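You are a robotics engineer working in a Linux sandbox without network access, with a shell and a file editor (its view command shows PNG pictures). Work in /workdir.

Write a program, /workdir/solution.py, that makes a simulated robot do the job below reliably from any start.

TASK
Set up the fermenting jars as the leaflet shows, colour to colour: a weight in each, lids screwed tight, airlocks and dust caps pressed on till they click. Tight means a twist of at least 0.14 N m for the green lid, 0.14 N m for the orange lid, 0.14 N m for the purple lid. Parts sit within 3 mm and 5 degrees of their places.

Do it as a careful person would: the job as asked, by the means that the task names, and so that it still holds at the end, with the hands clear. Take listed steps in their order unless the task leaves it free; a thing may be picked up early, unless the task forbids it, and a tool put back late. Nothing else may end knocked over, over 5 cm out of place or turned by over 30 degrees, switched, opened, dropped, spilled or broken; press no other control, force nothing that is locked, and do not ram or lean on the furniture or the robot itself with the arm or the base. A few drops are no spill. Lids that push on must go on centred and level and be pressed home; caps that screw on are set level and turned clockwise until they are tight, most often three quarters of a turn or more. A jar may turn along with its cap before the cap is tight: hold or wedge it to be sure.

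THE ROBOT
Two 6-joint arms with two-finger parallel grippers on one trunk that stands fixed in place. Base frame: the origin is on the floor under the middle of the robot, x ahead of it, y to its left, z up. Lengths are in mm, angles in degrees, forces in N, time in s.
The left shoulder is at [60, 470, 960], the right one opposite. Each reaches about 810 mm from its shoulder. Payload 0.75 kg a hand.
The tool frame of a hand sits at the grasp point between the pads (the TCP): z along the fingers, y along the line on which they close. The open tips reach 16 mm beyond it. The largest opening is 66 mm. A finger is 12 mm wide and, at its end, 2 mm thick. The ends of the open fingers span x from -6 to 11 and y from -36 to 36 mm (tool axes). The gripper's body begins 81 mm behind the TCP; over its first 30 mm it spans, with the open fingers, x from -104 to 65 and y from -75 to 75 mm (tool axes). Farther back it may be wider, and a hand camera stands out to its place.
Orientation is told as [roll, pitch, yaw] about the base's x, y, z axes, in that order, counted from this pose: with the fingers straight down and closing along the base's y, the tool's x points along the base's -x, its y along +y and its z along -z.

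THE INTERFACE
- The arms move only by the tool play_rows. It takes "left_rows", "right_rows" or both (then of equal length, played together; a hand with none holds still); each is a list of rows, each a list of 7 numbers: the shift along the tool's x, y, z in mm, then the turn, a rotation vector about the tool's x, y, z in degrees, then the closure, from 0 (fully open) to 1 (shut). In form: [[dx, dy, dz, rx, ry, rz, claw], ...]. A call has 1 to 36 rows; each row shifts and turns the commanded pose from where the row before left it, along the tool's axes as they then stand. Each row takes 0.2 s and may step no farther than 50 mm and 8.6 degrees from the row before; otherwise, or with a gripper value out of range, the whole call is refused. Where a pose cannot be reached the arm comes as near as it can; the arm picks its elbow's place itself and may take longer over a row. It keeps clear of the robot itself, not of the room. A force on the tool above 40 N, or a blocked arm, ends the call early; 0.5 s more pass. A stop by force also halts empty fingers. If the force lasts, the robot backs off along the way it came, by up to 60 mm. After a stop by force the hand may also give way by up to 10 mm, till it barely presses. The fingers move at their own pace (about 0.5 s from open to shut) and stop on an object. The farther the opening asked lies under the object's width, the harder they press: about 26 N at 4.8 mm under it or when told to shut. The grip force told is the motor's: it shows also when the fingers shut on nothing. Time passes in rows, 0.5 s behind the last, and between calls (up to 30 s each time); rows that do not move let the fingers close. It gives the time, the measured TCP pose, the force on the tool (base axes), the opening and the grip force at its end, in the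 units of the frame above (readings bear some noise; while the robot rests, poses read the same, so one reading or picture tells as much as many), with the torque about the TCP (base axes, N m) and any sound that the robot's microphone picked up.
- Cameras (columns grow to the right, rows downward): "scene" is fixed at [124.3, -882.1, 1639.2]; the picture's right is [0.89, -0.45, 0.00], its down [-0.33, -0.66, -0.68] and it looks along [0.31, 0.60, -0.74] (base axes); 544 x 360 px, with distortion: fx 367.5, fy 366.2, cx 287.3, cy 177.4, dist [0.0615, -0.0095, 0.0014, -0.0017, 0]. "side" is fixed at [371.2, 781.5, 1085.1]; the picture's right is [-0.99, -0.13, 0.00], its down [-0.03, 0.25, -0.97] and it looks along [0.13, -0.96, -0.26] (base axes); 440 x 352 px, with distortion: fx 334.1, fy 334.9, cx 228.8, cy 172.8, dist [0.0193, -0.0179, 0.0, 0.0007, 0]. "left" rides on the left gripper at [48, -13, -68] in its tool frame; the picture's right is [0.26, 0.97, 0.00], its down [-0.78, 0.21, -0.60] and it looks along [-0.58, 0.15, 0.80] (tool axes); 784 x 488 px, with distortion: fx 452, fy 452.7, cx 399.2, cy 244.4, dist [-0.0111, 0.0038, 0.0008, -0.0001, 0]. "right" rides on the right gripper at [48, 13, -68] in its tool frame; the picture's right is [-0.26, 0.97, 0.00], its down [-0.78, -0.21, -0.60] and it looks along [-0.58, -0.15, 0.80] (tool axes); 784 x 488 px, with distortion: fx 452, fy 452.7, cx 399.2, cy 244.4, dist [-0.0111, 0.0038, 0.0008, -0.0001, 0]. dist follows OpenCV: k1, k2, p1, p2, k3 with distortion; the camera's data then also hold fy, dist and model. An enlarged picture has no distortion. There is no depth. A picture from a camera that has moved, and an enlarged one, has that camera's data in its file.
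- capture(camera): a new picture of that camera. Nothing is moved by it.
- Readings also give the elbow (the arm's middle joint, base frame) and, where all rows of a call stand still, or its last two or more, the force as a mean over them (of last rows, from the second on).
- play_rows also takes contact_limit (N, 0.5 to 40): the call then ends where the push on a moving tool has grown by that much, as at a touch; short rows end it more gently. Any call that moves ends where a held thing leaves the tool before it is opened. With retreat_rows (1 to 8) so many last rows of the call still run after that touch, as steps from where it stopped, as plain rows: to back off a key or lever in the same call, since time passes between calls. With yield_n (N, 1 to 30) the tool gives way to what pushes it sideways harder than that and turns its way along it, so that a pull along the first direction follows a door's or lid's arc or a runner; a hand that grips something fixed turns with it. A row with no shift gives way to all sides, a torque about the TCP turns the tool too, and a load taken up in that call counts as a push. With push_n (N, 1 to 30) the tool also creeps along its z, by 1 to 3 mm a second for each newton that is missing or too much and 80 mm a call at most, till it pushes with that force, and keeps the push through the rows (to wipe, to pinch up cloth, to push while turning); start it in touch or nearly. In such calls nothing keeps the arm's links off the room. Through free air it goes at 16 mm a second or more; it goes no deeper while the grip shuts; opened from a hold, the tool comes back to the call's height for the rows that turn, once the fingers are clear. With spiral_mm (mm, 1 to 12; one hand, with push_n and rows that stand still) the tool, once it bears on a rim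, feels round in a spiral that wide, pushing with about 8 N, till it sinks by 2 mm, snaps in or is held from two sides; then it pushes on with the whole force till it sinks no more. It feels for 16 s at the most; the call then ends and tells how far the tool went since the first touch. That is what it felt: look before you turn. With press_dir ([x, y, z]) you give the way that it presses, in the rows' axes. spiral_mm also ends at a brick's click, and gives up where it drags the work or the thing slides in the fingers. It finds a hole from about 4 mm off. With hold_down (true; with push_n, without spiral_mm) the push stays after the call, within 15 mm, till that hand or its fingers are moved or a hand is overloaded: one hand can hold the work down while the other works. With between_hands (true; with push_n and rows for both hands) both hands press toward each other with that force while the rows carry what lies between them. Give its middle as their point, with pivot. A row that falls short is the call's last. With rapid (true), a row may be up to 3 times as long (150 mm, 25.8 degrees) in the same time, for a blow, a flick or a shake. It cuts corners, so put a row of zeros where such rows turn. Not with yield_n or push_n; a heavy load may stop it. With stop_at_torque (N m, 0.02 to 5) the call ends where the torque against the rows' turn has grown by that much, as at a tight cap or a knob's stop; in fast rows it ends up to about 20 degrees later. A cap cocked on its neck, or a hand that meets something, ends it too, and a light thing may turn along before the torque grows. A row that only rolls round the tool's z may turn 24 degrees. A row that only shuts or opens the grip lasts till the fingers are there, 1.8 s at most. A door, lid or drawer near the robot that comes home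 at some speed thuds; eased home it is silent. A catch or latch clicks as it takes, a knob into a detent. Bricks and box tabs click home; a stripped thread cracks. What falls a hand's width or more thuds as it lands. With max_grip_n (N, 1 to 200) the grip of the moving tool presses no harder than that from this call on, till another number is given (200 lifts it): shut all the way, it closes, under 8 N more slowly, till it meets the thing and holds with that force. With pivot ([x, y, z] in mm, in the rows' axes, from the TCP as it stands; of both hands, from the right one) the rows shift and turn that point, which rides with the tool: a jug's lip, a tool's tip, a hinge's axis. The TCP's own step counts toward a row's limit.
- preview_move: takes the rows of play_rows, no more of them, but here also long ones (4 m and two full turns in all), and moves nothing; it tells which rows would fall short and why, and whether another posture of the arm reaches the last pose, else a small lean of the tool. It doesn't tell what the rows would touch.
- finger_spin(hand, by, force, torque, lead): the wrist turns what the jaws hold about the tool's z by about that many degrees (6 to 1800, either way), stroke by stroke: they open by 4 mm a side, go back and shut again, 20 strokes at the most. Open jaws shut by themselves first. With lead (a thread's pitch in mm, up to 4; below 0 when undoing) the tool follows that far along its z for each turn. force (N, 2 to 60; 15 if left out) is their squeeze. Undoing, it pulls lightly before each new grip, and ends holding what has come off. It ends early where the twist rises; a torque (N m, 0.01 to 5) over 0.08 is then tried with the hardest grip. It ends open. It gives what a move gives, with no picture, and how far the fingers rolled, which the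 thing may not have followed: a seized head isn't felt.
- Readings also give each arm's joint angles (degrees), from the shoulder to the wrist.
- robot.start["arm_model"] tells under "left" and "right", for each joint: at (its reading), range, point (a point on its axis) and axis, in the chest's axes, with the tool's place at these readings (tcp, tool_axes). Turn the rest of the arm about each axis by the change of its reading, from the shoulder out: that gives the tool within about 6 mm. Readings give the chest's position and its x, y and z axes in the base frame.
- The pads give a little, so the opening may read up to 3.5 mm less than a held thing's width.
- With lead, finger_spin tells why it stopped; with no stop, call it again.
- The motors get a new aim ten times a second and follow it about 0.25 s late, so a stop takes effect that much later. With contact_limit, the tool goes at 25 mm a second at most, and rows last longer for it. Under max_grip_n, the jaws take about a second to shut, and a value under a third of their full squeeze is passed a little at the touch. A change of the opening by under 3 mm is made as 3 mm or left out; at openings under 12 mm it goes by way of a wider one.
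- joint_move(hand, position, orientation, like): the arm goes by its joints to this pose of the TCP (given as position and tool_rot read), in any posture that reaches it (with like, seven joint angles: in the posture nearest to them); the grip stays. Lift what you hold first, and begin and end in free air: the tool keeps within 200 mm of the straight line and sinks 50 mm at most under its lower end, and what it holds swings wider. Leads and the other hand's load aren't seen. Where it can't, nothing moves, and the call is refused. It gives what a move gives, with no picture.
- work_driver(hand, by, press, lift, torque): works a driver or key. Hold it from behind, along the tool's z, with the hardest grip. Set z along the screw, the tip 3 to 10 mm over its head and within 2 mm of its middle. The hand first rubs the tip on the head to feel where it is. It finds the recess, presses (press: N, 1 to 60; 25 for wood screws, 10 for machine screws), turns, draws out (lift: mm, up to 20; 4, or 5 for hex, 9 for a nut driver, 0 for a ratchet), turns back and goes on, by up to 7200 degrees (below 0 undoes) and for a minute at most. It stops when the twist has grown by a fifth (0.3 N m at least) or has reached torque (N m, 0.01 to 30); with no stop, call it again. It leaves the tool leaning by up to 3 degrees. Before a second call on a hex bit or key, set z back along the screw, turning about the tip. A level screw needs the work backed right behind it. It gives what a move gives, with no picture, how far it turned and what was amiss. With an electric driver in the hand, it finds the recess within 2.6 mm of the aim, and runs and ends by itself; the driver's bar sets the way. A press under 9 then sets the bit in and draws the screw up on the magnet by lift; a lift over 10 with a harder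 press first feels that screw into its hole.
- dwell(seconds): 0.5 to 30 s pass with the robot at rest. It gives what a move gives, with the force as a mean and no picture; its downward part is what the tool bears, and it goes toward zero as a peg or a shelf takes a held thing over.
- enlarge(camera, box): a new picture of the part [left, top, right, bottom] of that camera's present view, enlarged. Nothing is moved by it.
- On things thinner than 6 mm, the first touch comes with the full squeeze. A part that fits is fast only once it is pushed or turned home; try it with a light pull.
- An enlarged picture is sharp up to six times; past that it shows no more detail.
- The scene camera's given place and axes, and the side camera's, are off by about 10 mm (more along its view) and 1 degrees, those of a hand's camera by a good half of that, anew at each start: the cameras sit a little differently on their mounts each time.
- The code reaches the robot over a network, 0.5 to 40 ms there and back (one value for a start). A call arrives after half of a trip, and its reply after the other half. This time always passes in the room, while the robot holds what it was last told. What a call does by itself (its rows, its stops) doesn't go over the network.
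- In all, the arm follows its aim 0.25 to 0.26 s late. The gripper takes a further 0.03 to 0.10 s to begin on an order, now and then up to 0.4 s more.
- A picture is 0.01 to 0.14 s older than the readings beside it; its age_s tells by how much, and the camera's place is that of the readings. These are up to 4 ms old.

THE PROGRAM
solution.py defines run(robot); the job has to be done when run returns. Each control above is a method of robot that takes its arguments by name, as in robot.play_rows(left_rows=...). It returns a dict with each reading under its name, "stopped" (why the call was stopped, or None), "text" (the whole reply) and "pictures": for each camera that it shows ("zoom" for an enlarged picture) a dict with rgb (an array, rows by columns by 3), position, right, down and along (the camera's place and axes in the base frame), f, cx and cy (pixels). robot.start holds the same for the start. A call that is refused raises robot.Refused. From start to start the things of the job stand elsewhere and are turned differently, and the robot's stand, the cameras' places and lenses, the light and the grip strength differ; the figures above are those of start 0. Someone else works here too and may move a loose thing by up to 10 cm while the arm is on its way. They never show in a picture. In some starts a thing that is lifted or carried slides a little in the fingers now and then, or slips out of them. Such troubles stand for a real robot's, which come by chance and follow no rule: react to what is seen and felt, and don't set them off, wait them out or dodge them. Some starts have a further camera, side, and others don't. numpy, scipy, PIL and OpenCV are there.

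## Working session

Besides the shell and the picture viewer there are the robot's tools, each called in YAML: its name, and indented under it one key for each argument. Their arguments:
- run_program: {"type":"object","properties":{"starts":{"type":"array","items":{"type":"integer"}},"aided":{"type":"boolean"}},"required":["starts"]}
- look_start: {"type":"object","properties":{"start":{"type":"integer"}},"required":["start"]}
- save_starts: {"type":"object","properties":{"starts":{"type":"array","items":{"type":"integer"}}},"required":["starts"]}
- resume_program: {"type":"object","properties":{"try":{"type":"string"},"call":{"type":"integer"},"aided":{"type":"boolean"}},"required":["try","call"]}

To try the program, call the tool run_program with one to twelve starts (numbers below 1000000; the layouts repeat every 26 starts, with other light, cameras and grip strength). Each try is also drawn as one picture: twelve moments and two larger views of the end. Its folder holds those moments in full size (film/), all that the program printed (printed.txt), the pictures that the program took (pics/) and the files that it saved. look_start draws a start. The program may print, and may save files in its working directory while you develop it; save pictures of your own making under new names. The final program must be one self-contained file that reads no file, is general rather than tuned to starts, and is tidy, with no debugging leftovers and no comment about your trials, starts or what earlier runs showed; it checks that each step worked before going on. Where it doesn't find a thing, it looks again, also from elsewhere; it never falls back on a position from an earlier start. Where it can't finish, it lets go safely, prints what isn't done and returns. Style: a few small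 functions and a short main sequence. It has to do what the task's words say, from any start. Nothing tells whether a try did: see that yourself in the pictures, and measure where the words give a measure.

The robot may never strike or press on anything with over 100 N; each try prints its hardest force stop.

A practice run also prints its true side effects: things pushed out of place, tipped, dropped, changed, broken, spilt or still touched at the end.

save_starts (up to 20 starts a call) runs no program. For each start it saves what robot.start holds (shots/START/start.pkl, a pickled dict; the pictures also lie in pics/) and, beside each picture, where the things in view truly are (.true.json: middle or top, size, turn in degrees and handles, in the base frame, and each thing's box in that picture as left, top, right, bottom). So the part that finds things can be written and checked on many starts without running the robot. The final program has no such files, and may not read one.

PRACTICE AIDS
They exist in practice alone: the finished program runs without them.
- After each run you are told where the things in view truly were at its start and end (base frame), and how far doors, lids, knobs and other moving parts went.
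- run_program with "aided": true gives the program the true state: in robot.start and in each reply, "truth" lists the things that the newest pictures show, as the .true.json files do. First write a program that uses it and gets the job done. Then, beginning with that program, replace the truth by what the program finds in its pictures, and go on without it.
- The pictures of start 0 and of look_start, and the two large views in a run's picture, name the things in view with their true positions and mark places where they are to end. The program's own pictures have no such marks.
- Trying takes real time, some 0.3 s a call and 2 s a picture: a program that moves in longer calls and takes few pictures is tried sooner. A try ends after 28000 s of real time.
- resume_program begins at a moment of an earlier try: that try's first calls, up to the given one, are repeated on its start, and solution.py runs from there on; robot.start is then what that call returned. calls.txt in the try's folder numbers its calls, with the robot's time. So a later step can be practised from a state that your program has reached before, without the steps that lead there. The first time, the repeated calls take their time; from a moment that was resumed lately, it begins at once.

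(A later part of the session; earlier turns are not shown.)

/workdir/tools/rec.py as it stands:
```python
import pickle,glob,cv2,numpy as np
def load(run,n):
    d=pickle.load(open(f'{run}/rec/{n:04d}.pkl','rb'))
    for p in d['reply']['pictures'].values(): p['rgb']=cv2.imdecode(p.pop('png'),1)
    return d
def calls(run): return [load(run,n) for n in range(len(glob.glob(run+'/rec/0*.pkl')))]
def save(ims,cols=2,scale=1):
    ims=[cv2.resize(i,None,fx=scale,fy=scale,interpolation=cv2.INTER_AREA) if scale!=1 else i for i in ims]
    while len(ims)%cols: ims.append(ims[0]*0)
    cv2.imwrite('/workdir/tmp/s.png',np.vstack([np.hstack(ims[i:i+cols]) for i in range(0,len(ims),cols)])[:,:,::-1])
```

run_program:
  starts: [114,120,106,109,104,107,110,113,116,117,123,119]
  aided: true

```text
start 114: the program ran to its end; ended at 1426 s after 742 calls; force stops 0; side effects: none; picture: runs/026_start114/film.png
truly, at the start (base frame, mm): jar holder middle [627.0, -66.0, 755.0], turned -92.0 degrees; cabbage jar middle [625.0, 319.0, 795.0], turned -86.0 degrees; pickle weight middle [465.0, 52.0, 753.0], turned -72.0 degrees; carrot jar middle [659.0, 177.0, 795.0], turned -117.0 degrees; pickle weight middle [468.0, -58.0, 753.0], turned -69.0 degrees; beetroot jar middle [567.0, 181.0, 795.0], turned -85.0 degrees; pickle weight middle [416.0, -132.0, 753.0], turned -99.0 degrees; green lid middle [445.0, -338.0, 754.0], turned -73.0 degrees; green airlock middle [772.0, -332.0, 782.0], turned -110.0 degrees; green dust cap middle [340.0, 197.0, 749.0], turned -74.0 degrees; orange lid middle [594.0, -292.0, 754.0], turned -71.0 degrees; orange airlock middle [749.0, -393.0, 782.0], turned -110.0 degrees; orange dust cap middle [478.0, 126.0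, 749.0], turned -75.0 degrees; purple lid middle [494.0, -242.0, 754.0], turned -108.0 degrees; purple airlock middle [794.0, -271.0, 782.0], turned -110.0 degrees; purple dust cap middle [497.0, 260.0, 749.0], turned -97.0 degrees
truly, at the end (base frame, mm): jar holder middle [626.0, -62.0, 755.0], turned -92.0 degrees; cabbage jar middle [627.0, 33.0, 801.0], turned 154.0 degrees; pickle weight middle [621.0, -157.0, 841.0], turned 88.0 degrees; carrot jar middle [625.0, -62.0, 801.0], turned 162.0 degrees; pickle weight middle [628.0, 34.0, 841.0], turned 165.0 degrees; beetroot jar middle [621.0, -158.0, 801.0], turned -121.0 degrees; pickle weight middle [626.0, -62.0, 841.0], turned 103.0 degrees; green lid middle [627.0, 33.0, 857.0], turned 57.0 degrees; green airlock middle [627.0, 33.0, 893.0], turned -54.0 degrees; green dust cap middle [627.0, 33.0, 925.0], turned -47.0 degrees; orange lid middle [625.0, -62.0, 857.0], turned 82.0 degrees; orange airlock middle [625.0, -62.0, 893.0], turned -66.0 degrees; orange dust cap middle [625.0, -62.0, 925.0], turned -99.0 degrees; purple lid middle [621.0, -158.0, 857.0], turned 43.0 degrees; purple airlock middle [621.0, -158.0, 893.0], turned -102.0 degrees; purple dust cap middle [621.0, -158.0, 925.0], turned -170.0 degrees
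bring_holder: dropped on purpose
fit_one: the right arm can't take a straight way

start 120: the program ran to its end; ended at 1368 s after 724 calls; force stops 0; side effects: none; picture: runs/026_start120/film.png
truly, at the start (base frame, mm): jar holder middle [626.0, -140.0, 755.0], turned -69.0 degrees; cabbage jar middle [568.0, 194.0, 795.0], turned -93.0 degrees; pickle weight middle [439.0, -69.0, 753.0], turned -78.0 degrees; carrot jar middle [656.0, 133.0, 795.0], turned -98.0 degrees; pickle weight middle [444.0, -156.0, 753.0], turned -117.0 degrees; beetroot jar middle [560.0, 98.0, 795.0], turned -99.0 degrees; pickle weight middle [482.0, -247.0, 753.0], turned -95.0 degrees; green lid middle [387.0, -379.0, 754.0], turned -105.0 degrees; green airlock middle [698.0, -457.0, 782.0], turned -85.0 degrees; green dust cap middle [472.0, 196.0, 749.0], turned -121.0 degrees; orange lid middle [582.0, -415.0, 754.0], turned -91.0 degrees; orange airlock middle [704.0, -521.0, 782.0], turned -85.0 degrees; orange dust cap middle [456.0, 29.0, 749.0], turned -118.0 degrees; purple lid middle [356.0, -289.0, 754.0], turned -94.0 degrees; purple airlock middle [692.0, -392.0, 782.0], turned -85.0 degrees; purple dust cap middle [340.0, 38.0, 749.0], turned -67.0 degrees
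truly, at the end (base frame, mm): jar holder middle [633.0, -74.0, 755.0], turned -69.0 degrees; cabbage jar middle [597.0, 16.0, 801.0], turned -168.0 degrees; pickle weight middle [632.0, -74.0, 841.0], turned 95.0 degrees; carrot jar middle [632.0, -75.0, 801.0], turned -174.0 degrees; pickle weight middle [667.0, -164.0, 841.0], turned 111.0 degrees; beetroot jar middle [667.0, -164.0, 801.0], turned 176.0 degrees; pickle weight middle [597.0, 15.0, 841.0], turned -103.0 degrees; green lid middle [597.0, 16.0, 857.0], turned 80.0 degrees; green airlock middle [597.0, 16.0, 893.0], turned -6.0 degrees; green dust cap middle [597.0, 16.0, 925.0], turned -122.0 degrees; orange lid middle [632.0, -75.0, 857.0], turned 41.0 degrees; orange airlock middle [632.0, -75.0, 893.0], turned -7.0 degrees; orange dust cap middle [632.0, -75.0, 925.0], turned -42.0 degrees; purple lid middle [667.0, -164.0, 857.0], turned 61.0 degrees; purple airlock middle [667.0, -164.0, 893.0], turned -29.0 degrees; purple dust cap middle [667.0, -164.0, 925.0], turned -6.0 degrees
bring_holder: dropped on purpose

start 106: the program ran to its end; ended at 1398 s after 745 calls; force stops 0; side effects: none; picture: runs/026_start106/film.png
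truly, at the start (base frame, mm): jar holder middle [592.0, -162.0, 755.0], turned -92.0 degrees; cabbage jar middle [546.0, 211.0, 795.0], turned -98.0 degrees; pickle weight middle [453.0, -28.0, 753.0], turned -111.0 degrees; carrot jar middle [648.0, 175.0, 795.0], turned -120.0 degrees; pickle weight middle [457.0, -145.0, 753.0], turned -63.0 degrees; beetroot jar middle [545.0, 75.0, 795.0], turned -72.0 degrees; pickle weight middle [485.0, -276.0, 753.0], turned -115.0 degrees; green lid middle [521.0, -496.0, 754.0], turned -84.0 degrees; green airlock middle [705.0, -451.0, 782.0], turned -125.0 degrees; green dust cap middle [468.0, 213.0, 749.0], turned -125.0 degrees; orange lid middle [558.0, -410.0, 754.0], turned -101.0 degrees; orange airlock middle [668.0, -504.0, 782.0], turned -125.0 degrees; orange dust cap middle [409.0, 53.0, 749.0], turned -98.0 degrees; purple lid middle [386.0, -339.0, 754.0], turned -62.0 degrees; purple airlock middle [742.0, -398.0, 782.0], turned -125.0 degrees; purple dust cap middle [342.0, 41.0, 749.0], turned -115.0 degrees
truly, at the end (base frame, mm): jar holder middle [593.0, -154.0, 755.0], turned -93.0 degrees; cabbage jar middle [596.0, -58.0, 801.0], turned -173.0 degrees; pickle weight middle [587.0, -250.0, 841.0], turned 91.0 degrees; carrot jar middle [592.0, -154.0, 801.0], turned -159.0 degrees; pickle weight middle [591.0, -154.0, 841.0], turned 135.0 degrees; beetroot jar middle [587.0, -250.0, 801.0], turned 28.0 degrees; pickle weight middle [595.0, -58.0, 841.0], turned -124.0 degrees; green lid middle [596.0, -58.0, 857.0], turned 95.0 degrees; green airlock middle [596.0, -58.0, 893.0], turned -102.0 degrees; green dust cap middle [596.0, -58.0, 925.0], turned -150.0 degrees; orange lid middle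 [592.0, -154.0, 857.0], turned 88.0 degrees; orange airlock middle [592.0, -154.0, 893.0], turned -65.0 degrees; orange dust cap middle [592.0, -154.0, 925.0], turned -61.0 degrees; purple lid middle [587.0, -250.0, 857.0], turned 108.0 degrees; purple airlock middle [587.0, -250.0, 893.0], turned -90.0 degrees; purple dust cap middle [587.0, -250.0, 925.0], turned -107.0 degrees
bring_holder: dropped on purpose
fit_one: the left arm was stopped: stopped in row 4 (left hand): the held thing left the tool; the commanded pose is now the measured one

start 109: the program ran to its end; ended at 1344 s after 714 calls; force stops 0; side effects: none; picture: runs/026_start109/film.png
truly, at the start (base frame, mm): jar holder middle [574.0, -119.0, 755.0], turned -86.0 degrees; cabbage jar middle [558.0, 228.0, 795.0], turned -82.0 degrees; pickle weight middle [424.0, -56.0, 753.0], turned -64.0 degrees; carrot jar middle [674.0, 181.0, 795.0], turned -62.0 degrees; pickle weight middle [455.0, -141.0, 753.0], turned -108.0 degrees; beetroot jar middle [559.0, 105.0, 795.0], turned -101.0 degrees; pickle weight middle [456.0, -248.0, 753.0], turned -83.0 degrees; green lid middle [392.0, -442.0, 754.0], turned -128.0 degrees; green airlock middle [699.0, -461.0, 782.0], turned -52.0 degrees; green dust cap middle [355.0, 121.0, 749.0], turned -128.0 degrees; orange lid middle [558.0, -410.0, 754.0], turned -74.0 degrees; orange airlock middle [739.0, -512.0, 782.0], turned -52.0 degrees; orange dust cap middle [396.0, 45.0, 749.0], turned -63.0 degrees; purple lid middle [442.0, -334.0, 754.0], turned -94.0 degrees; purple airlock middle [659.0, -409.0, 782.0], turned -52.0 degrees; purple dust cap middle [480.0, 124.0, 749.0], turned -108.0 degrees
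truly, at the end (base frame, mm): jar holder middle [574.0, -114.0, 755.0], turned -86.0 degrees; cabbage jar middle [566.0, -20.0, 801.0], turned 83.0 degrees; pickle weight middle [579.0, -210.0, 841.0], turned 131.0 degrees; carrot jar middle [573.0, -115.0, 801.0], turned -98.0 degrees; pickle weight middle [574.0, -115.0, 841.0], turned 114.0 degrees; beetroot jar middle [579.0, -210.0, 801.0], turned 151.0 degrees; pickle weight middle [567.0, -18.0, 841.0], turned 161.0 degrees; green lid middle [566.0, -20.0, 857.0], turned -59.0 degrees; green airlock middle [566.0, -20.0, 893.0], turned 59.0 degrees; green dust cap middle [566.0, -20.0, 925.0], turned -110.0 degrees; orange lid middle [573.0, -115.0, 857.0], turned 121.0 degrees; orange airlock middle [573.0, -115.0, 893.0], turned 6.0 degrees; orange dust cap middle [573.0, -115.0, 925.0], turned 21.0 degrees; purple lid middle [579.0, -210.0, 857.0], turned 51.0 degrees; purple airlock middle [579.0, -210.0, 893.0], turned -11.0 degrees; purple dust cap middle [579.0, -210.0, 925.0], turned -99.0 degrees
bring_holder: dropped on purpose

start 104: the program ran to its end; ended at 1280 s after 679 calls; force stops 0; side effects: none; picture: runs/026_start104/film.png
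truly, at the start (base frame, mm): jar holder middle [630.0, -124.0, 755.0], turned -107.0 degrees; cabbage jar middle [565.0, 229.0, 795.0], turned -80.0 degrees; pickle weight middle [418.0, -69.0, 753.0], turned -51.0 degrees; carrot jar middle [675.0, 144.0, 795.0], turned -87.0 degrees; pickle weight middle [467.0, -158.0, 753.0], turned -87.0 degrees; beetroot jar middle [534.0, 90.0, 795.0], turned -90.0 degrees; pickle weight middle [465.0, -228.0, 753.0], turned -92.0 degrees; green lid middle [449.0, -486.0, 754.0], turned -115.0 degrees; green airlock middle [759.0, -417.0, 782.0], turned -68.0 degrees; green dust cap middle [398.0, 204.0, 749.0], turned -70.0 degrees; orange lid middle [609.0, -334.0, 754.0], turned -91.0 degrees; orange airlock middle [783.0, -477.0, 782.0], turned -68.0 degrees; orange dust cap middle [369.0, 23.0, 749.0], turned -109.0 degrees; purple lid middle [388.0, -296.0, 754.0], turned -103.0 degrees; purple airlock middle [735.0, -356.0, 782.0], turned -68.0 degrees; purple dust cap middle [400.0, 89.0, 749.0], turned -69.0 degrees
truly, at the end (base frame, mm): jar holder middle [631.0, -110.0, 755.0], turned -107.0 degrees; cabbage jar middle [659.0, -18.0, 801.0], turned -158.0 degrees; pickle weight middle [629.0, -109.0, 841.0], turned 161.0 degrees; carrot jar middle [630.0, -109.0, 801.0], turned 141.0 degrees; pickle weight middle [600.0, -201.0, 841.0], turned 131.0 degrees; beetroot jar middle [601.0, -201.0, 801.0], turned -143.0 degrees; pickle weight middle [658.0, -18.0, 841.0], turned -91.0 degrees; green lid middle [659.0, -18.0, 857.0], turned 79.0 degrees; green airlock middle [659.0, -18.0, 893.0], turned -88.0 degrees; green dust cap middle [659.0, -18.0, 925.0], turned -73.0 degrees; orange lid middle [630.0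, -109.0, 857.0], turned 77.0 degrees; orange airlock middle [630.0, -109.0, 893.0], turned -54.0 degrees; orange dust cap middle [630.0, -109.0, 925.0], turned -101.0 degrees; purple lid middle [601.0, -201.0, 857.0], turned 45.0 degrees; purple airlock middle [601.0, -201.0, 893.0], turned -45.0 degrees; purple dust cap middle [601.0, -201.0, 925.0], turned -64.0 degrees
fit_one: dropped on purpose

start 107: the program ran to its end; ended at 1260 s after 678 calls; force stops 0; side effects: none; picture: runs/026_start107/film.png
truly, at the start (base frame, mm): jar holder middle [613.0, -135.0, 755.0], turned -80.0 degrees; cabbage jar middle [549.0, 200.0, 795.0], turned -75.0 degrees; pickle weight middle [468.0, -49.0, 753.0], turned -99.0 degrees; carrot jar middle [681.0, 176.0, 795.0], turned -97.0 degrees; pickle weight middle [436.0, -133.0, 753.0], turned -83.0 degrees; beetroot jar middle [568.0, 106.0, 795.0], turned -97.0 degrees; pickle weight middle [428.0, -234.0, 753.0], turned -85.0 degrees; green lid middle [491.0, -505.0, 754.0], turned -96.0 degrees; green airlock middle [714.0, -404.0, 782.0], turned -112.0 degrees; green dust cap middle [402.0, 164.0, 749.0], turned -65.0 degrees; orange lid middle [603.0, -396.0, 754.0], turned -91.0 degrees; orange airlock middle [690.0, -464.0, 782.0], turned -112.0 degrees; orange dust cap middle [426.0, 48.0, 749.0], turned -109.0 degrees; purple lid middle [434.0, -313.0, 754.0], turned -97.0 degrees; purple airlock middle [738.0, -343.0, 782.0], turned -112.0 degrees; purple dust cap middle [483.0, 126.0, 749.0], turned -89.0 degrees
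truly, at the end (base frame, mm): jar holder middle [613.0, -130.0, 755.0], turned -80.0 degrees; cabbage jar middle [595.0, -36.0, 801.0], turned 142.0 degrees; pickle weight middle [628.0, -224.0, 841.0], turned 139.0 degrees; carrot jar middle [612.0, -131.0, 801.0], turned -139.0 degrees; pickle weight middle [611.0, -131.0, 841.0], turned 139.0 degrees; beetroot jar middle [628.0, -225.0, 801.0], turned 175.0 degrees; pickle weight middle [594.0, -36.0, 841.0], turned -148.0 degrees; green lid middle [595.0, -36.0, 857.0], turned 39.0 degrees; green airlock middle [595.0, -36.0, 893.0], turned -29.0 degrees; green dust cap middle [595.0, -36.0, 925.0], turned -37.0 degrees; orange lid middle [612.0, -131.0, 857.0], turned 90.0 degrees; orange airlock middle [612.0, -131.0, 893.0], turned -50.0 degrees; orange dust cap middle [612.0, -131.0, 925.0], turned -50.0 degrees; purple lid middle [628.0, -225.0, 857.0], turned 85.0 degrees; purple airlock middle [628.0, -225.0, 893.0], turned -64.0 degrees; purple dust cap middle [628.0, -225.0, 925.0], turned -44.0 degrees
fit_one: dropped on purpose

start 110: the program ran to its end; ended at 1307 s after 709 calls; force stops 0; side effects: none; picture: runs/026_start110/film.png
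truly, at the start (base frame, mm): jar holder middle [631.0, -133.0, 755.0], turned -75.0 degrees; cabbage jar middle [683.0, 229.0, 795.0], turned -107.0 degrees; pickle weight middle [476.0, -60.0, 753.0], turned -81.0 degrees; carrot jar middle [572.0, 193.0, 795.0], turned -74.0 degrees; pickle weight middle [466.0, -154.0, 753.0], turned -88.0 degrees; beetroot jar middle [669.0, 103.0, 795.0], turned -71.0 degrees; pickle weight middle [469.0, -261.0, 753.0], turned -88.0 degrees; green lid middle [384.0, -423.0, 754.0], turned -88.0 degrees; green airlock middle [762.0, -439.0, 782.0], turned -111.0 degrees; green dust cap middle [350.0, 170.0, 749.0], turned -71.0 degrees; orange lid middle [564.0, -375.0, 754.0], turned -110.0 degrees; orange airlock middle [739.0, -500.0, 782.0], turned -111.0 degrees; orange dust cap middle [364.0, 4.0, 749.0], turned -94.0 degrees; purple lid middle [348.0, -249.0, 754.0], turned -70.0 degrees; purple airlock middle [785.0, -378.0, 782.0], turned -111.0 degrees; purple dust cap middle [392.0, 73.0, 749.0], turned -120.0 degrees
truly, at the end (base frame, mm): jar holder middle [313.0, -176.0, 755.0], turned -90.0 degrees; cabbage jar middle [312.0, -80.0, 801.0], turned 129.0 degrees; pickle weight middle [312.0, -175.0, 841.0], turned -128.0 degrees; carrot jar middle [312.0, -176.0, 801.0], turned -160.0 degrees; pickle weight middle [313.0, -273.0, 841.0], turned -105.0 degrees; beetroot jar middle [312.0, -271.0, 801.0], turned -158.0 degrees; pickle weight middle [311.0, -80.0, 841.0], turned -106.0 degrees; green lid middle [312.0, -80.0, 857.0], turned 91.0 degrees; green airlock middle [312.0, -80.0, 893.0], turned -52.0 degrees; green dust cap middle [312.0, -80.0, 925.0], turned -47.0 degrees; orange lid middle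 [312.0, -176.0, 857.0], turned 56.0 degrees; orange airlock middle [312.0, -176.0, 893.0], turned -54.0 degrees; orange dust cap middle [312.0, -176.0, 925.0], turned -102.0 degrees; purple lid middle [312.0, -271.0, 857.0], turned 92.0 degrees; purple airlock middle [312.0, -271.0, 893.0], turned -86.0 degrees; purple dust cap middle [312.0, -271.0, 925.0], turned -99.0 degrees
fit_one: dropped on purpose
slide_back: the holder is not back in its place
slide_back: the holder is not back in its place
slide_back: the holder is not back in its place
slide_back: the holder is not back in its place
slide_back: the holder is not back in its place
slide_back: the holder is not back in its place
Not done: holder back in its place

start 113: the program ran to its end; ended at 1440 s after 749 calls; force stops 0; side effects: none; picture: runs/026_start113/film.png
truly, at the start (base frame, mm): jar holder middle [601.0, -60.0, 755.0], turned -92.0 degrees; cabbage jar middle [661.0, 334.0, 795.0], turned -67.0 degrees; pickle weight middle [454.0, 42.0, 753.0], turned -78.0 degrees; carrot jar middle [682.0, 194.0, 795.0], turned -86.0 degrees; pickle weight middle [457.0, -43.0, 753.0], turned -62.0 degrees; beetroot jar middle [579.0, 213.0, 795.0], turned -93.0 degrees; pickle weight middle [463.0, -117.0, 753.0], turned -119.0 degrees; green lid middle [544.0, -351.0, 754.0], turned -82.0 degrees; green airlock middle [771.0, -272.0, 782.0], turned -74.0 degrees; green dust cap middle [474.0, 331.0, 749.0], turned -60.0 degrees; orange lid middle [579.0, -263.0, 754.0], turned -83.0 degrees; orange airlock middle [789.0, -334.0, 782.0], turned -74.0 degrees; orange dust cap middle [427.0, 120.0, 749.0], turned -97.0 degrees; purple lid middle [401.0, -222.0,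 754.0], turned -60.0 degrees; purple airlock middle [753.0, -209.0, 782.0], turned -74.0 degrees; purple dust cap middle [475.0, 180.0, 749.0], turned -86.0 degrees
truly, at the end (base frame, mm): jar holder middle [606.0, -53.0, 755.0], turned -93.0 degrees; cabbage jar middle [610.0, 42.0, 801.0], turned 6.0 degrees; pickle weight middle [601.0, -146.0, 841.0], turned -150.0 degrees; carrot jar middle [606.0, -53.0, 801.0], turned 159.0 degrees; pickle weight middle [606.0, -53.0, 841.0], turned 106.0 degrees; beetroot jar middle [600.0, -147.0, 801.0], turned 117.0 degrees; pickle weight middle [611.0, 43.0, 841.0], turned 75.0 degrees; green lid middle [610.0, 42.0, 857.0], turned -61.0 degrees; green airlock middle [610.0, 42.0, 893.0], turned -54.0 degrees; green dust cap middle [610.0, 42.0, 925.0], turned -130.0 degrees; orange lid middle [606.0, -53.0, 857.0], turned 49.0 degrees; orange airlock middle [606.0, -53.0, 893.0], turned -55.0 degrees; orange dust cap middle [606.0, -53.0, 925.0], turned -108.0 degrees; purple lid middle [600.0, -147.0, 857.0], turned 134.0 degrees; purple airlock middle [600.0, -147.0, 893.0], turned -75.0 degrees; purple dust cap middle [600.0, -147.0, 925.0], turned -80.0 degrees
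fit_one: dropped on purpose

start 116: the program ran to its end; ended at 1247 s after 670 calls; force stops 0; side effects: none; picture: runs/026_start116/film.png
truly, at the start (base frame, mm): jar holder middle [587.0, -74.0, 755.0], turned -89.0 degrees; cabbage jar middle [548.0, 317.0, 795.0], turned -97.0 degrees; pickle weight middle [474.0, 34.0, 753.0], turned -112.0 degrees; carrot jar middle [684.0, 148.0, 795.0], turned -73.0 degrees; pickle weight middle [467.0, -37.0, 753.0], turned -90.0 degrees; beetroot jar middle [563.0, 155.0, 795.0], turned -99.0 degrees; pickle weight middle [496.0, -106.0, 753.0], turned -105.0 degrees; green lid middle [484.0, -400.0, 754.0], turned -87.0 degrees; green airlock middle [739.0, -333.0, 782.0], turned -98.0 degrees; green dust cap middle [382.0, 179.0, 749.0], turned -117.0 degrees; orange lid middle [630.0, -310.0, 754.0], turned -71.0 degrees; orange airlock middle [730.0, -397.0, 782.0], turned -98.0 degrees; orange dust cap middle [489.0, 163.0, 749.0], turned -86.0 degrees; purple lid middle [523.0, -281.0, 754.0], turned -62.0 degrees; purple airlock middle [748.0, -268.0, 782.0], turned -98.0 degrees; purple dust cap middle [458.0, 222.0, 749.0], turned -76.0 degrees
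truly, at the end (base frame, mm): jar holder middle [587.0, -73.0, 755.0], turned -89.0 degrees; cabbage jar middle [585.0, 22.0, 801.0], turned 143.0 degrees; pickle weight middle [585.0, -72.0, 841.0], turned 89.0 degrees; carrot jar middle [586.0, -72.0, 801.0], turned -134.0 degrees; pickle weight middle [588.0, -167.0, 841.0], turned 118.0 degrees; beetroot jar middle [587.0, -167.0, 801.0], turned 170.0 degrees; pickle weight middle [586.0, 21.0, 841.0], turned -109.0 degrees; green lid middle [585.0, 22.0, 857.0], turned 118.0 degrees; green airlock middle [585.0, 22.0, 893.0], turned -50.0 degrees; green dust cap middle [585.0, 22.0, 925.0], turned -88.0 degrees; orange lid middle [586.0, -72.0, 857.0], turned 116.0 degrees; orange airlock middle [586.0, -72.0, 893.0], turned -59.0 degrees; orange dust cap middle [586.0, -72.0, 925.0], turned -109.0 degrees; purple lid middle [587.0, -167.0, 857.0], turned 111.0 degrees; purple airlock middle [587.0, -167.0, 893.0], turned -49.0 degrees; purple dust cap middle [587.0, -167.0, 925.0], turned -57.0 degrees
fit_one: dropped on purpose
fit_one: dropped on purpose
fit_one: dropped on purpose

start 117: the program ran to its end; ended at 1326 s after 724 calls; force stops 0; side effects: none; picture: runs/026_start117/film.png
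truly, at the start (base frame, mm): jar holder middle [625.0, -124.0, 755.0], turned -99.0 degrees; cabbage jar middle [674.0, 231.0, 795.0], turned -97.0 degrees; pickle weight middle [472.0, -70.0, 753.0], turned -90.0 degrees; carrot jar middle [566.0, 188.0, 795.0], turned -116.0 degrees; pickle weight middle [497.0, -164.0, 753.0], turned -104.0 degrees; beetroot jar middle [585.0, 99.0, 795.0], turned -94.0 degrees; pickle weight middle [419.0, -240.0, 753.0], turned -96.0 degrees; green lid middle [506.0, -497.0, 754.0], turned -66.0 degrees; green airlock middle [684.0, -410.0, 782.0], turned -67.0 degrees; green dust cap middle [357.0, 114.0, 749.0], turned -75.0 degrees; orange lid middle [561.0, -397.0, 754.0], turned -97.0 degrees; orange airlock middle [709.0, -470.0, 782.0], turned -67.0 degrees; orange dust cap middle [394.0, 11.0, 749.0], turned -109.0 degrees; purple lid middle [339.0, -253.0, 754.0], turned -72.0 degrees; purple airlock middle [659.0, -350.0, 782.0], turned -67.0 degrees; purple dust cap middle [445.0, 102.0, 749.0], turned -80.0 degrees
truly, at the end (base frame, mm): jar holder middle [626.0, -110.0, 755.0], turned -99.0 degrees; cabbage jar middle [639.0, -15.0, 801.0], turned 170.0 degrees; pickle weight middle [608.0, -204.0, 841.0], turned 150.0 degrees; carrot jar middle [624.0, -110.0, 801.0], turned -176.0 degrees; pickle weight middle [623.0, -110.0, 841.0], turned -128.0 degrees; beetroot jar middle [610.0, -205.0, 801.0], turned 147.0 degrees; pickle weight middle [638.0, -16.0, 841.0], turned 170.0 degrees; green lid middle [639.0, -15.0, 857.0], turned 125.0 degrees; green airlock middle [639.0, -15.0, 893.0], turned 29.0 degrees; green dust cap middle [639.0, -15.0, 925.0], turned -60.0 degrees; orange lid middle [624.0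, -110.0, 857.0], turned 88.0 degrees; orange airlock middle [624.0, -110.0, 893.0], turned -25.0 degrees; orange dust cap middle [624.0, -110.0, 925.0], turned -66.0 degrees; purple lid middle [610.0, -205.0, 857.0], turned 155.0 degrees; purple airlock middle [610.0, -205.0, 893.0], turned -44.0 degrees; purple dust cap middle [610.0, -205.0, 925.0], turned -71.0 degrees
fit_one: dropped on purpose
fit_one: dropped on purpose
fit_one: dropped on purpose

start 123: the program ran to its end; ended at 423 s after 234 calls; force stops 0; side effects: none; picture: runs/026_start123/film.png
truly, at the start (base frame, mm): jar holder middle [575.0, -134.0, 755.0], turned -94.0 degrees; cabbage jar middle [550.0, 223.0, 795.0], turned -72.0 degrees; pickle weight middle [406.0, -132.0, 753.0], turned -106.0 degrees; carrot jar middle [678.0, 162.0, 795.0], turned -57.0 degrees; pickle weight middle [472.0, -157.0, 753.0], turned -78.0 degrees; beetroot jar middle [543.0, 115.0, 795.0], turned -104.0 degrees; pickle weight middle [477.0, -256.0, 753.0], turned -83.0 degrees; green lid middle [400.0, -443.0, 754.0], turned -52.0 degrees; green airlock middle [769.0, -374.0, 782.0], turned -121.0 degrees; green dust cap middle [464.0, 237.0, 749.0], turned -99.0 degrees; orange lid middle [644.0, -383.0, 754.0], turned -68.0 degrees; orange airlock middle [736.0, -430.0, 782.0], turned -121.0 degrees; orange dust cap middle [452.0, -25.0, 749.0], turned -118.0 degrees; purple lid middle [471.0, -345.0, 754.0], turned -72.0 degrees; purple airlock middle [802.0, -319.0, 782.0], turned -121.0 degrees; purple dust cap middle [453.0, 119.0, 749.0], turned -100.0 degrees
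truly, at the end (base frame, mm): jar holder middle [367.0, -76.0, 755.0], turned -90.0 degrees; cabbage jar middle [551.0, 223.0, 795.0], turned -72.0 degrees; pickle weight middle [477.0, -88.0, 753.0], turned -107.0 degrees; carrot jar middle [678.0, 162.0, 795.0], turned -57.0 degrees; pickle weight middle [472.0, -157.0, 753.0], turned -78.0 degrees; beetroot jar middle [516.0, 171.0, 770.0], turned 38.0 degrees; pickle weight middle [477.0, -256.0, 753.0], turned -83.0 degrees; green lid middle [400.0, -443.0, 754.0], turned -52.0 degrees; green airlock middle [769.0, -374.0, 782.0], turned -121.0 degrees; green dust cap middle [464.0, 237.0, 749.0], turned -99.0 degrees; orange lid middle [644.0, -383.0, 754.0], turned -68.0 degrees; orange airlock middle [736.0, -430.0, 782.0], turned -121.0 degrees; orange dust cap middle [475.0, -8.0, 749.0], turned -116.0 degrees; purple lid middle [471.0, -345.0, 754.0], turned -72.0 degrees; purple airlock middle [802.0, -319.0, 782.0], turned -121.0 degrees; purple dust cap middle [405.0, 150.0, 749.0], turned -86.0 degrees
fit_one: dropped on purpose
fit_one: there is no way to take the purple jar
fit_one: there is no way to take the purple jar
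fit_one: there is no way to take the purple jar
fit_one: there is no way to take the purple jar
fit_one: there is no way to take the purple jar
Not done: purple jar, orange jar, green jar, weight for the green jar, weight for the orange jar, weight for the purple jar, green lid, orange lid, purple lid, green airlock, orange airlock, purple airlock, purple dust cap, orange dust cap, green dust cap, holder back in its place

start 119: the program ran to its end; ended at 1738 s after 953 calls; force stops 0; side effects: none; picture: runs/026_start119/film.png
truly, at the start (base frame, mm): jar holder middle [601.0, -127.0, 755.0], turned -84.0 degrees; cabbage jar middle [560.0, 167.0, 795.0], turned -108.0 degrees; pickle weight middle [420.0, -70.0, 753.0], turned -62.0 degrees; carrot jar middle [663.0, 120.0, 795.0], turned -122.0 degrees; pickle weight middle [488.0, -148.0, 753.0], turned -109.0 degrees; beetroot jar middle [570.0, 80.0, 795.0], turned -90.0 degrees; pickle weight middle [494.0, -277.0, 753.0], turned -99.0 degrees; green lid middle [342.0, -397.0, 754.0], turned -95.0 degrees; green airlock middle [789.0, -325.0, 782.0], turned -88.0 degrees; green dust cap middle [357.0, 75.0, 749.0], turned -91.0 degrees; orange lid middle [626.0, -412.0, 754.0], turned -117.0 degrees; orange airlock middle [791.0, -390.0, 782.0], turned -88.0 degrees; orange dust cap middle [423.0, 9.0, 749.0], turned -113.0 degrees; purple lid middle [532.0, -404.0, 754.0], turned -106.0 degrees; purple airlock middle [787.0, -260.0, 782.0], turned -88.0 degrees; purple dust cap middle [424.0, 148.0, 749.0], turned -61.0 degrees
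truly, at the end (base frame, mm): jar holder middle [369.0, -80.0, 755.0], turned -90.0 degrees; cabbage jar middle [369.0, 15.0, 801.0], turned -133.0 degrees; pickle weight middle [369.0, -177.0, 841.0], turned -165.0 degrees; carrot jar middle [368.0, -79.0, 801.0], turned -105.0 degrees; pickle weight middle [369.0, -81.0, 841.0], turned -94.0 degrees; beetroot jar middle [369.0, -176.0, 801.0], turned -176.0 degrees; pickle weight middle [413.0, -27.0, 783.0], turned -71.0 degrees; green lid middle [342.0, -397.0, 754.0], turned -95.0 degrees; green airlock middle [789.0, -325.0, 782.0], turned -88.0 degrees; green dust cap middle [360.0, 111.0, 749.0], turned -87.0 degrees; orange lid middle [626.0, -412.0, 754.0], turned -117.0 degrees; orange airlock middle [791.0, -390.0, 782.0], turned -88.0 degrees; orange dust cap middle [480.0, 10.0, 749.0], turned -88.0 degrees; purple lid middle [532.0, -404.0, 754.0], turned -106.0 degrees; purple airlock middle [787.0, -260.0, 782.0], turned -88.0 degrees; purple dust cap middle [424.0, 148.0, 749.0], turned -61.0 degrees
fit_one: dropped on purpose
fit_one: there is no way to take the weight for the green jar
fit_one: there is no way to take the weight for the green jar
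fit_one: there is no way to take the weight for the green jar
fit_one: there is no way to take the weight for the green jar
fit_one: there is no way to take the weight for the green jar
fit_one: there is no way to take the weight for the green jar
Not done: weight for the green jar, green lid, orange lid, purple lid, green airlock, orange airlock, purple airlock, purple dust cap, orange dust cap, green dust cap, holder back in its place
```

```bash
cd /workdir && ls && wc -l src/*.py && cat mk.sh
```

```text
__pycache__
bak
build.sh
dev
mk.sh
pics
runs
shots
solution.py
src
start0
tmp
tools
   93 src/a_geometry.py
  203 src/b_arm.py
  261 src/c_things.py
  297 src/d_vision.py
  158 src/e_bench.py
  497 src/f_steps.py
   16 src/g_main.py
   33 src/hooks.py
  112 src/rec.py
 1670 total
#!/bin/bash
# ./mk.sh final | dev [folder call [steps]]
cd /workdir; cat src/[a-g]_*.py > solution.py
if [ "$1" != final ]; then
  if [ -n "$2" ]; then echo "RESUME, STEPS = ('$2', $3), ${4:-99}" >> solution.py; else echo "RESUME = None" >> solution.py; fi
  cat src/rec.py >> solution.py
fi
python3 -m py_compile solution.py && wc -l solution.py
```

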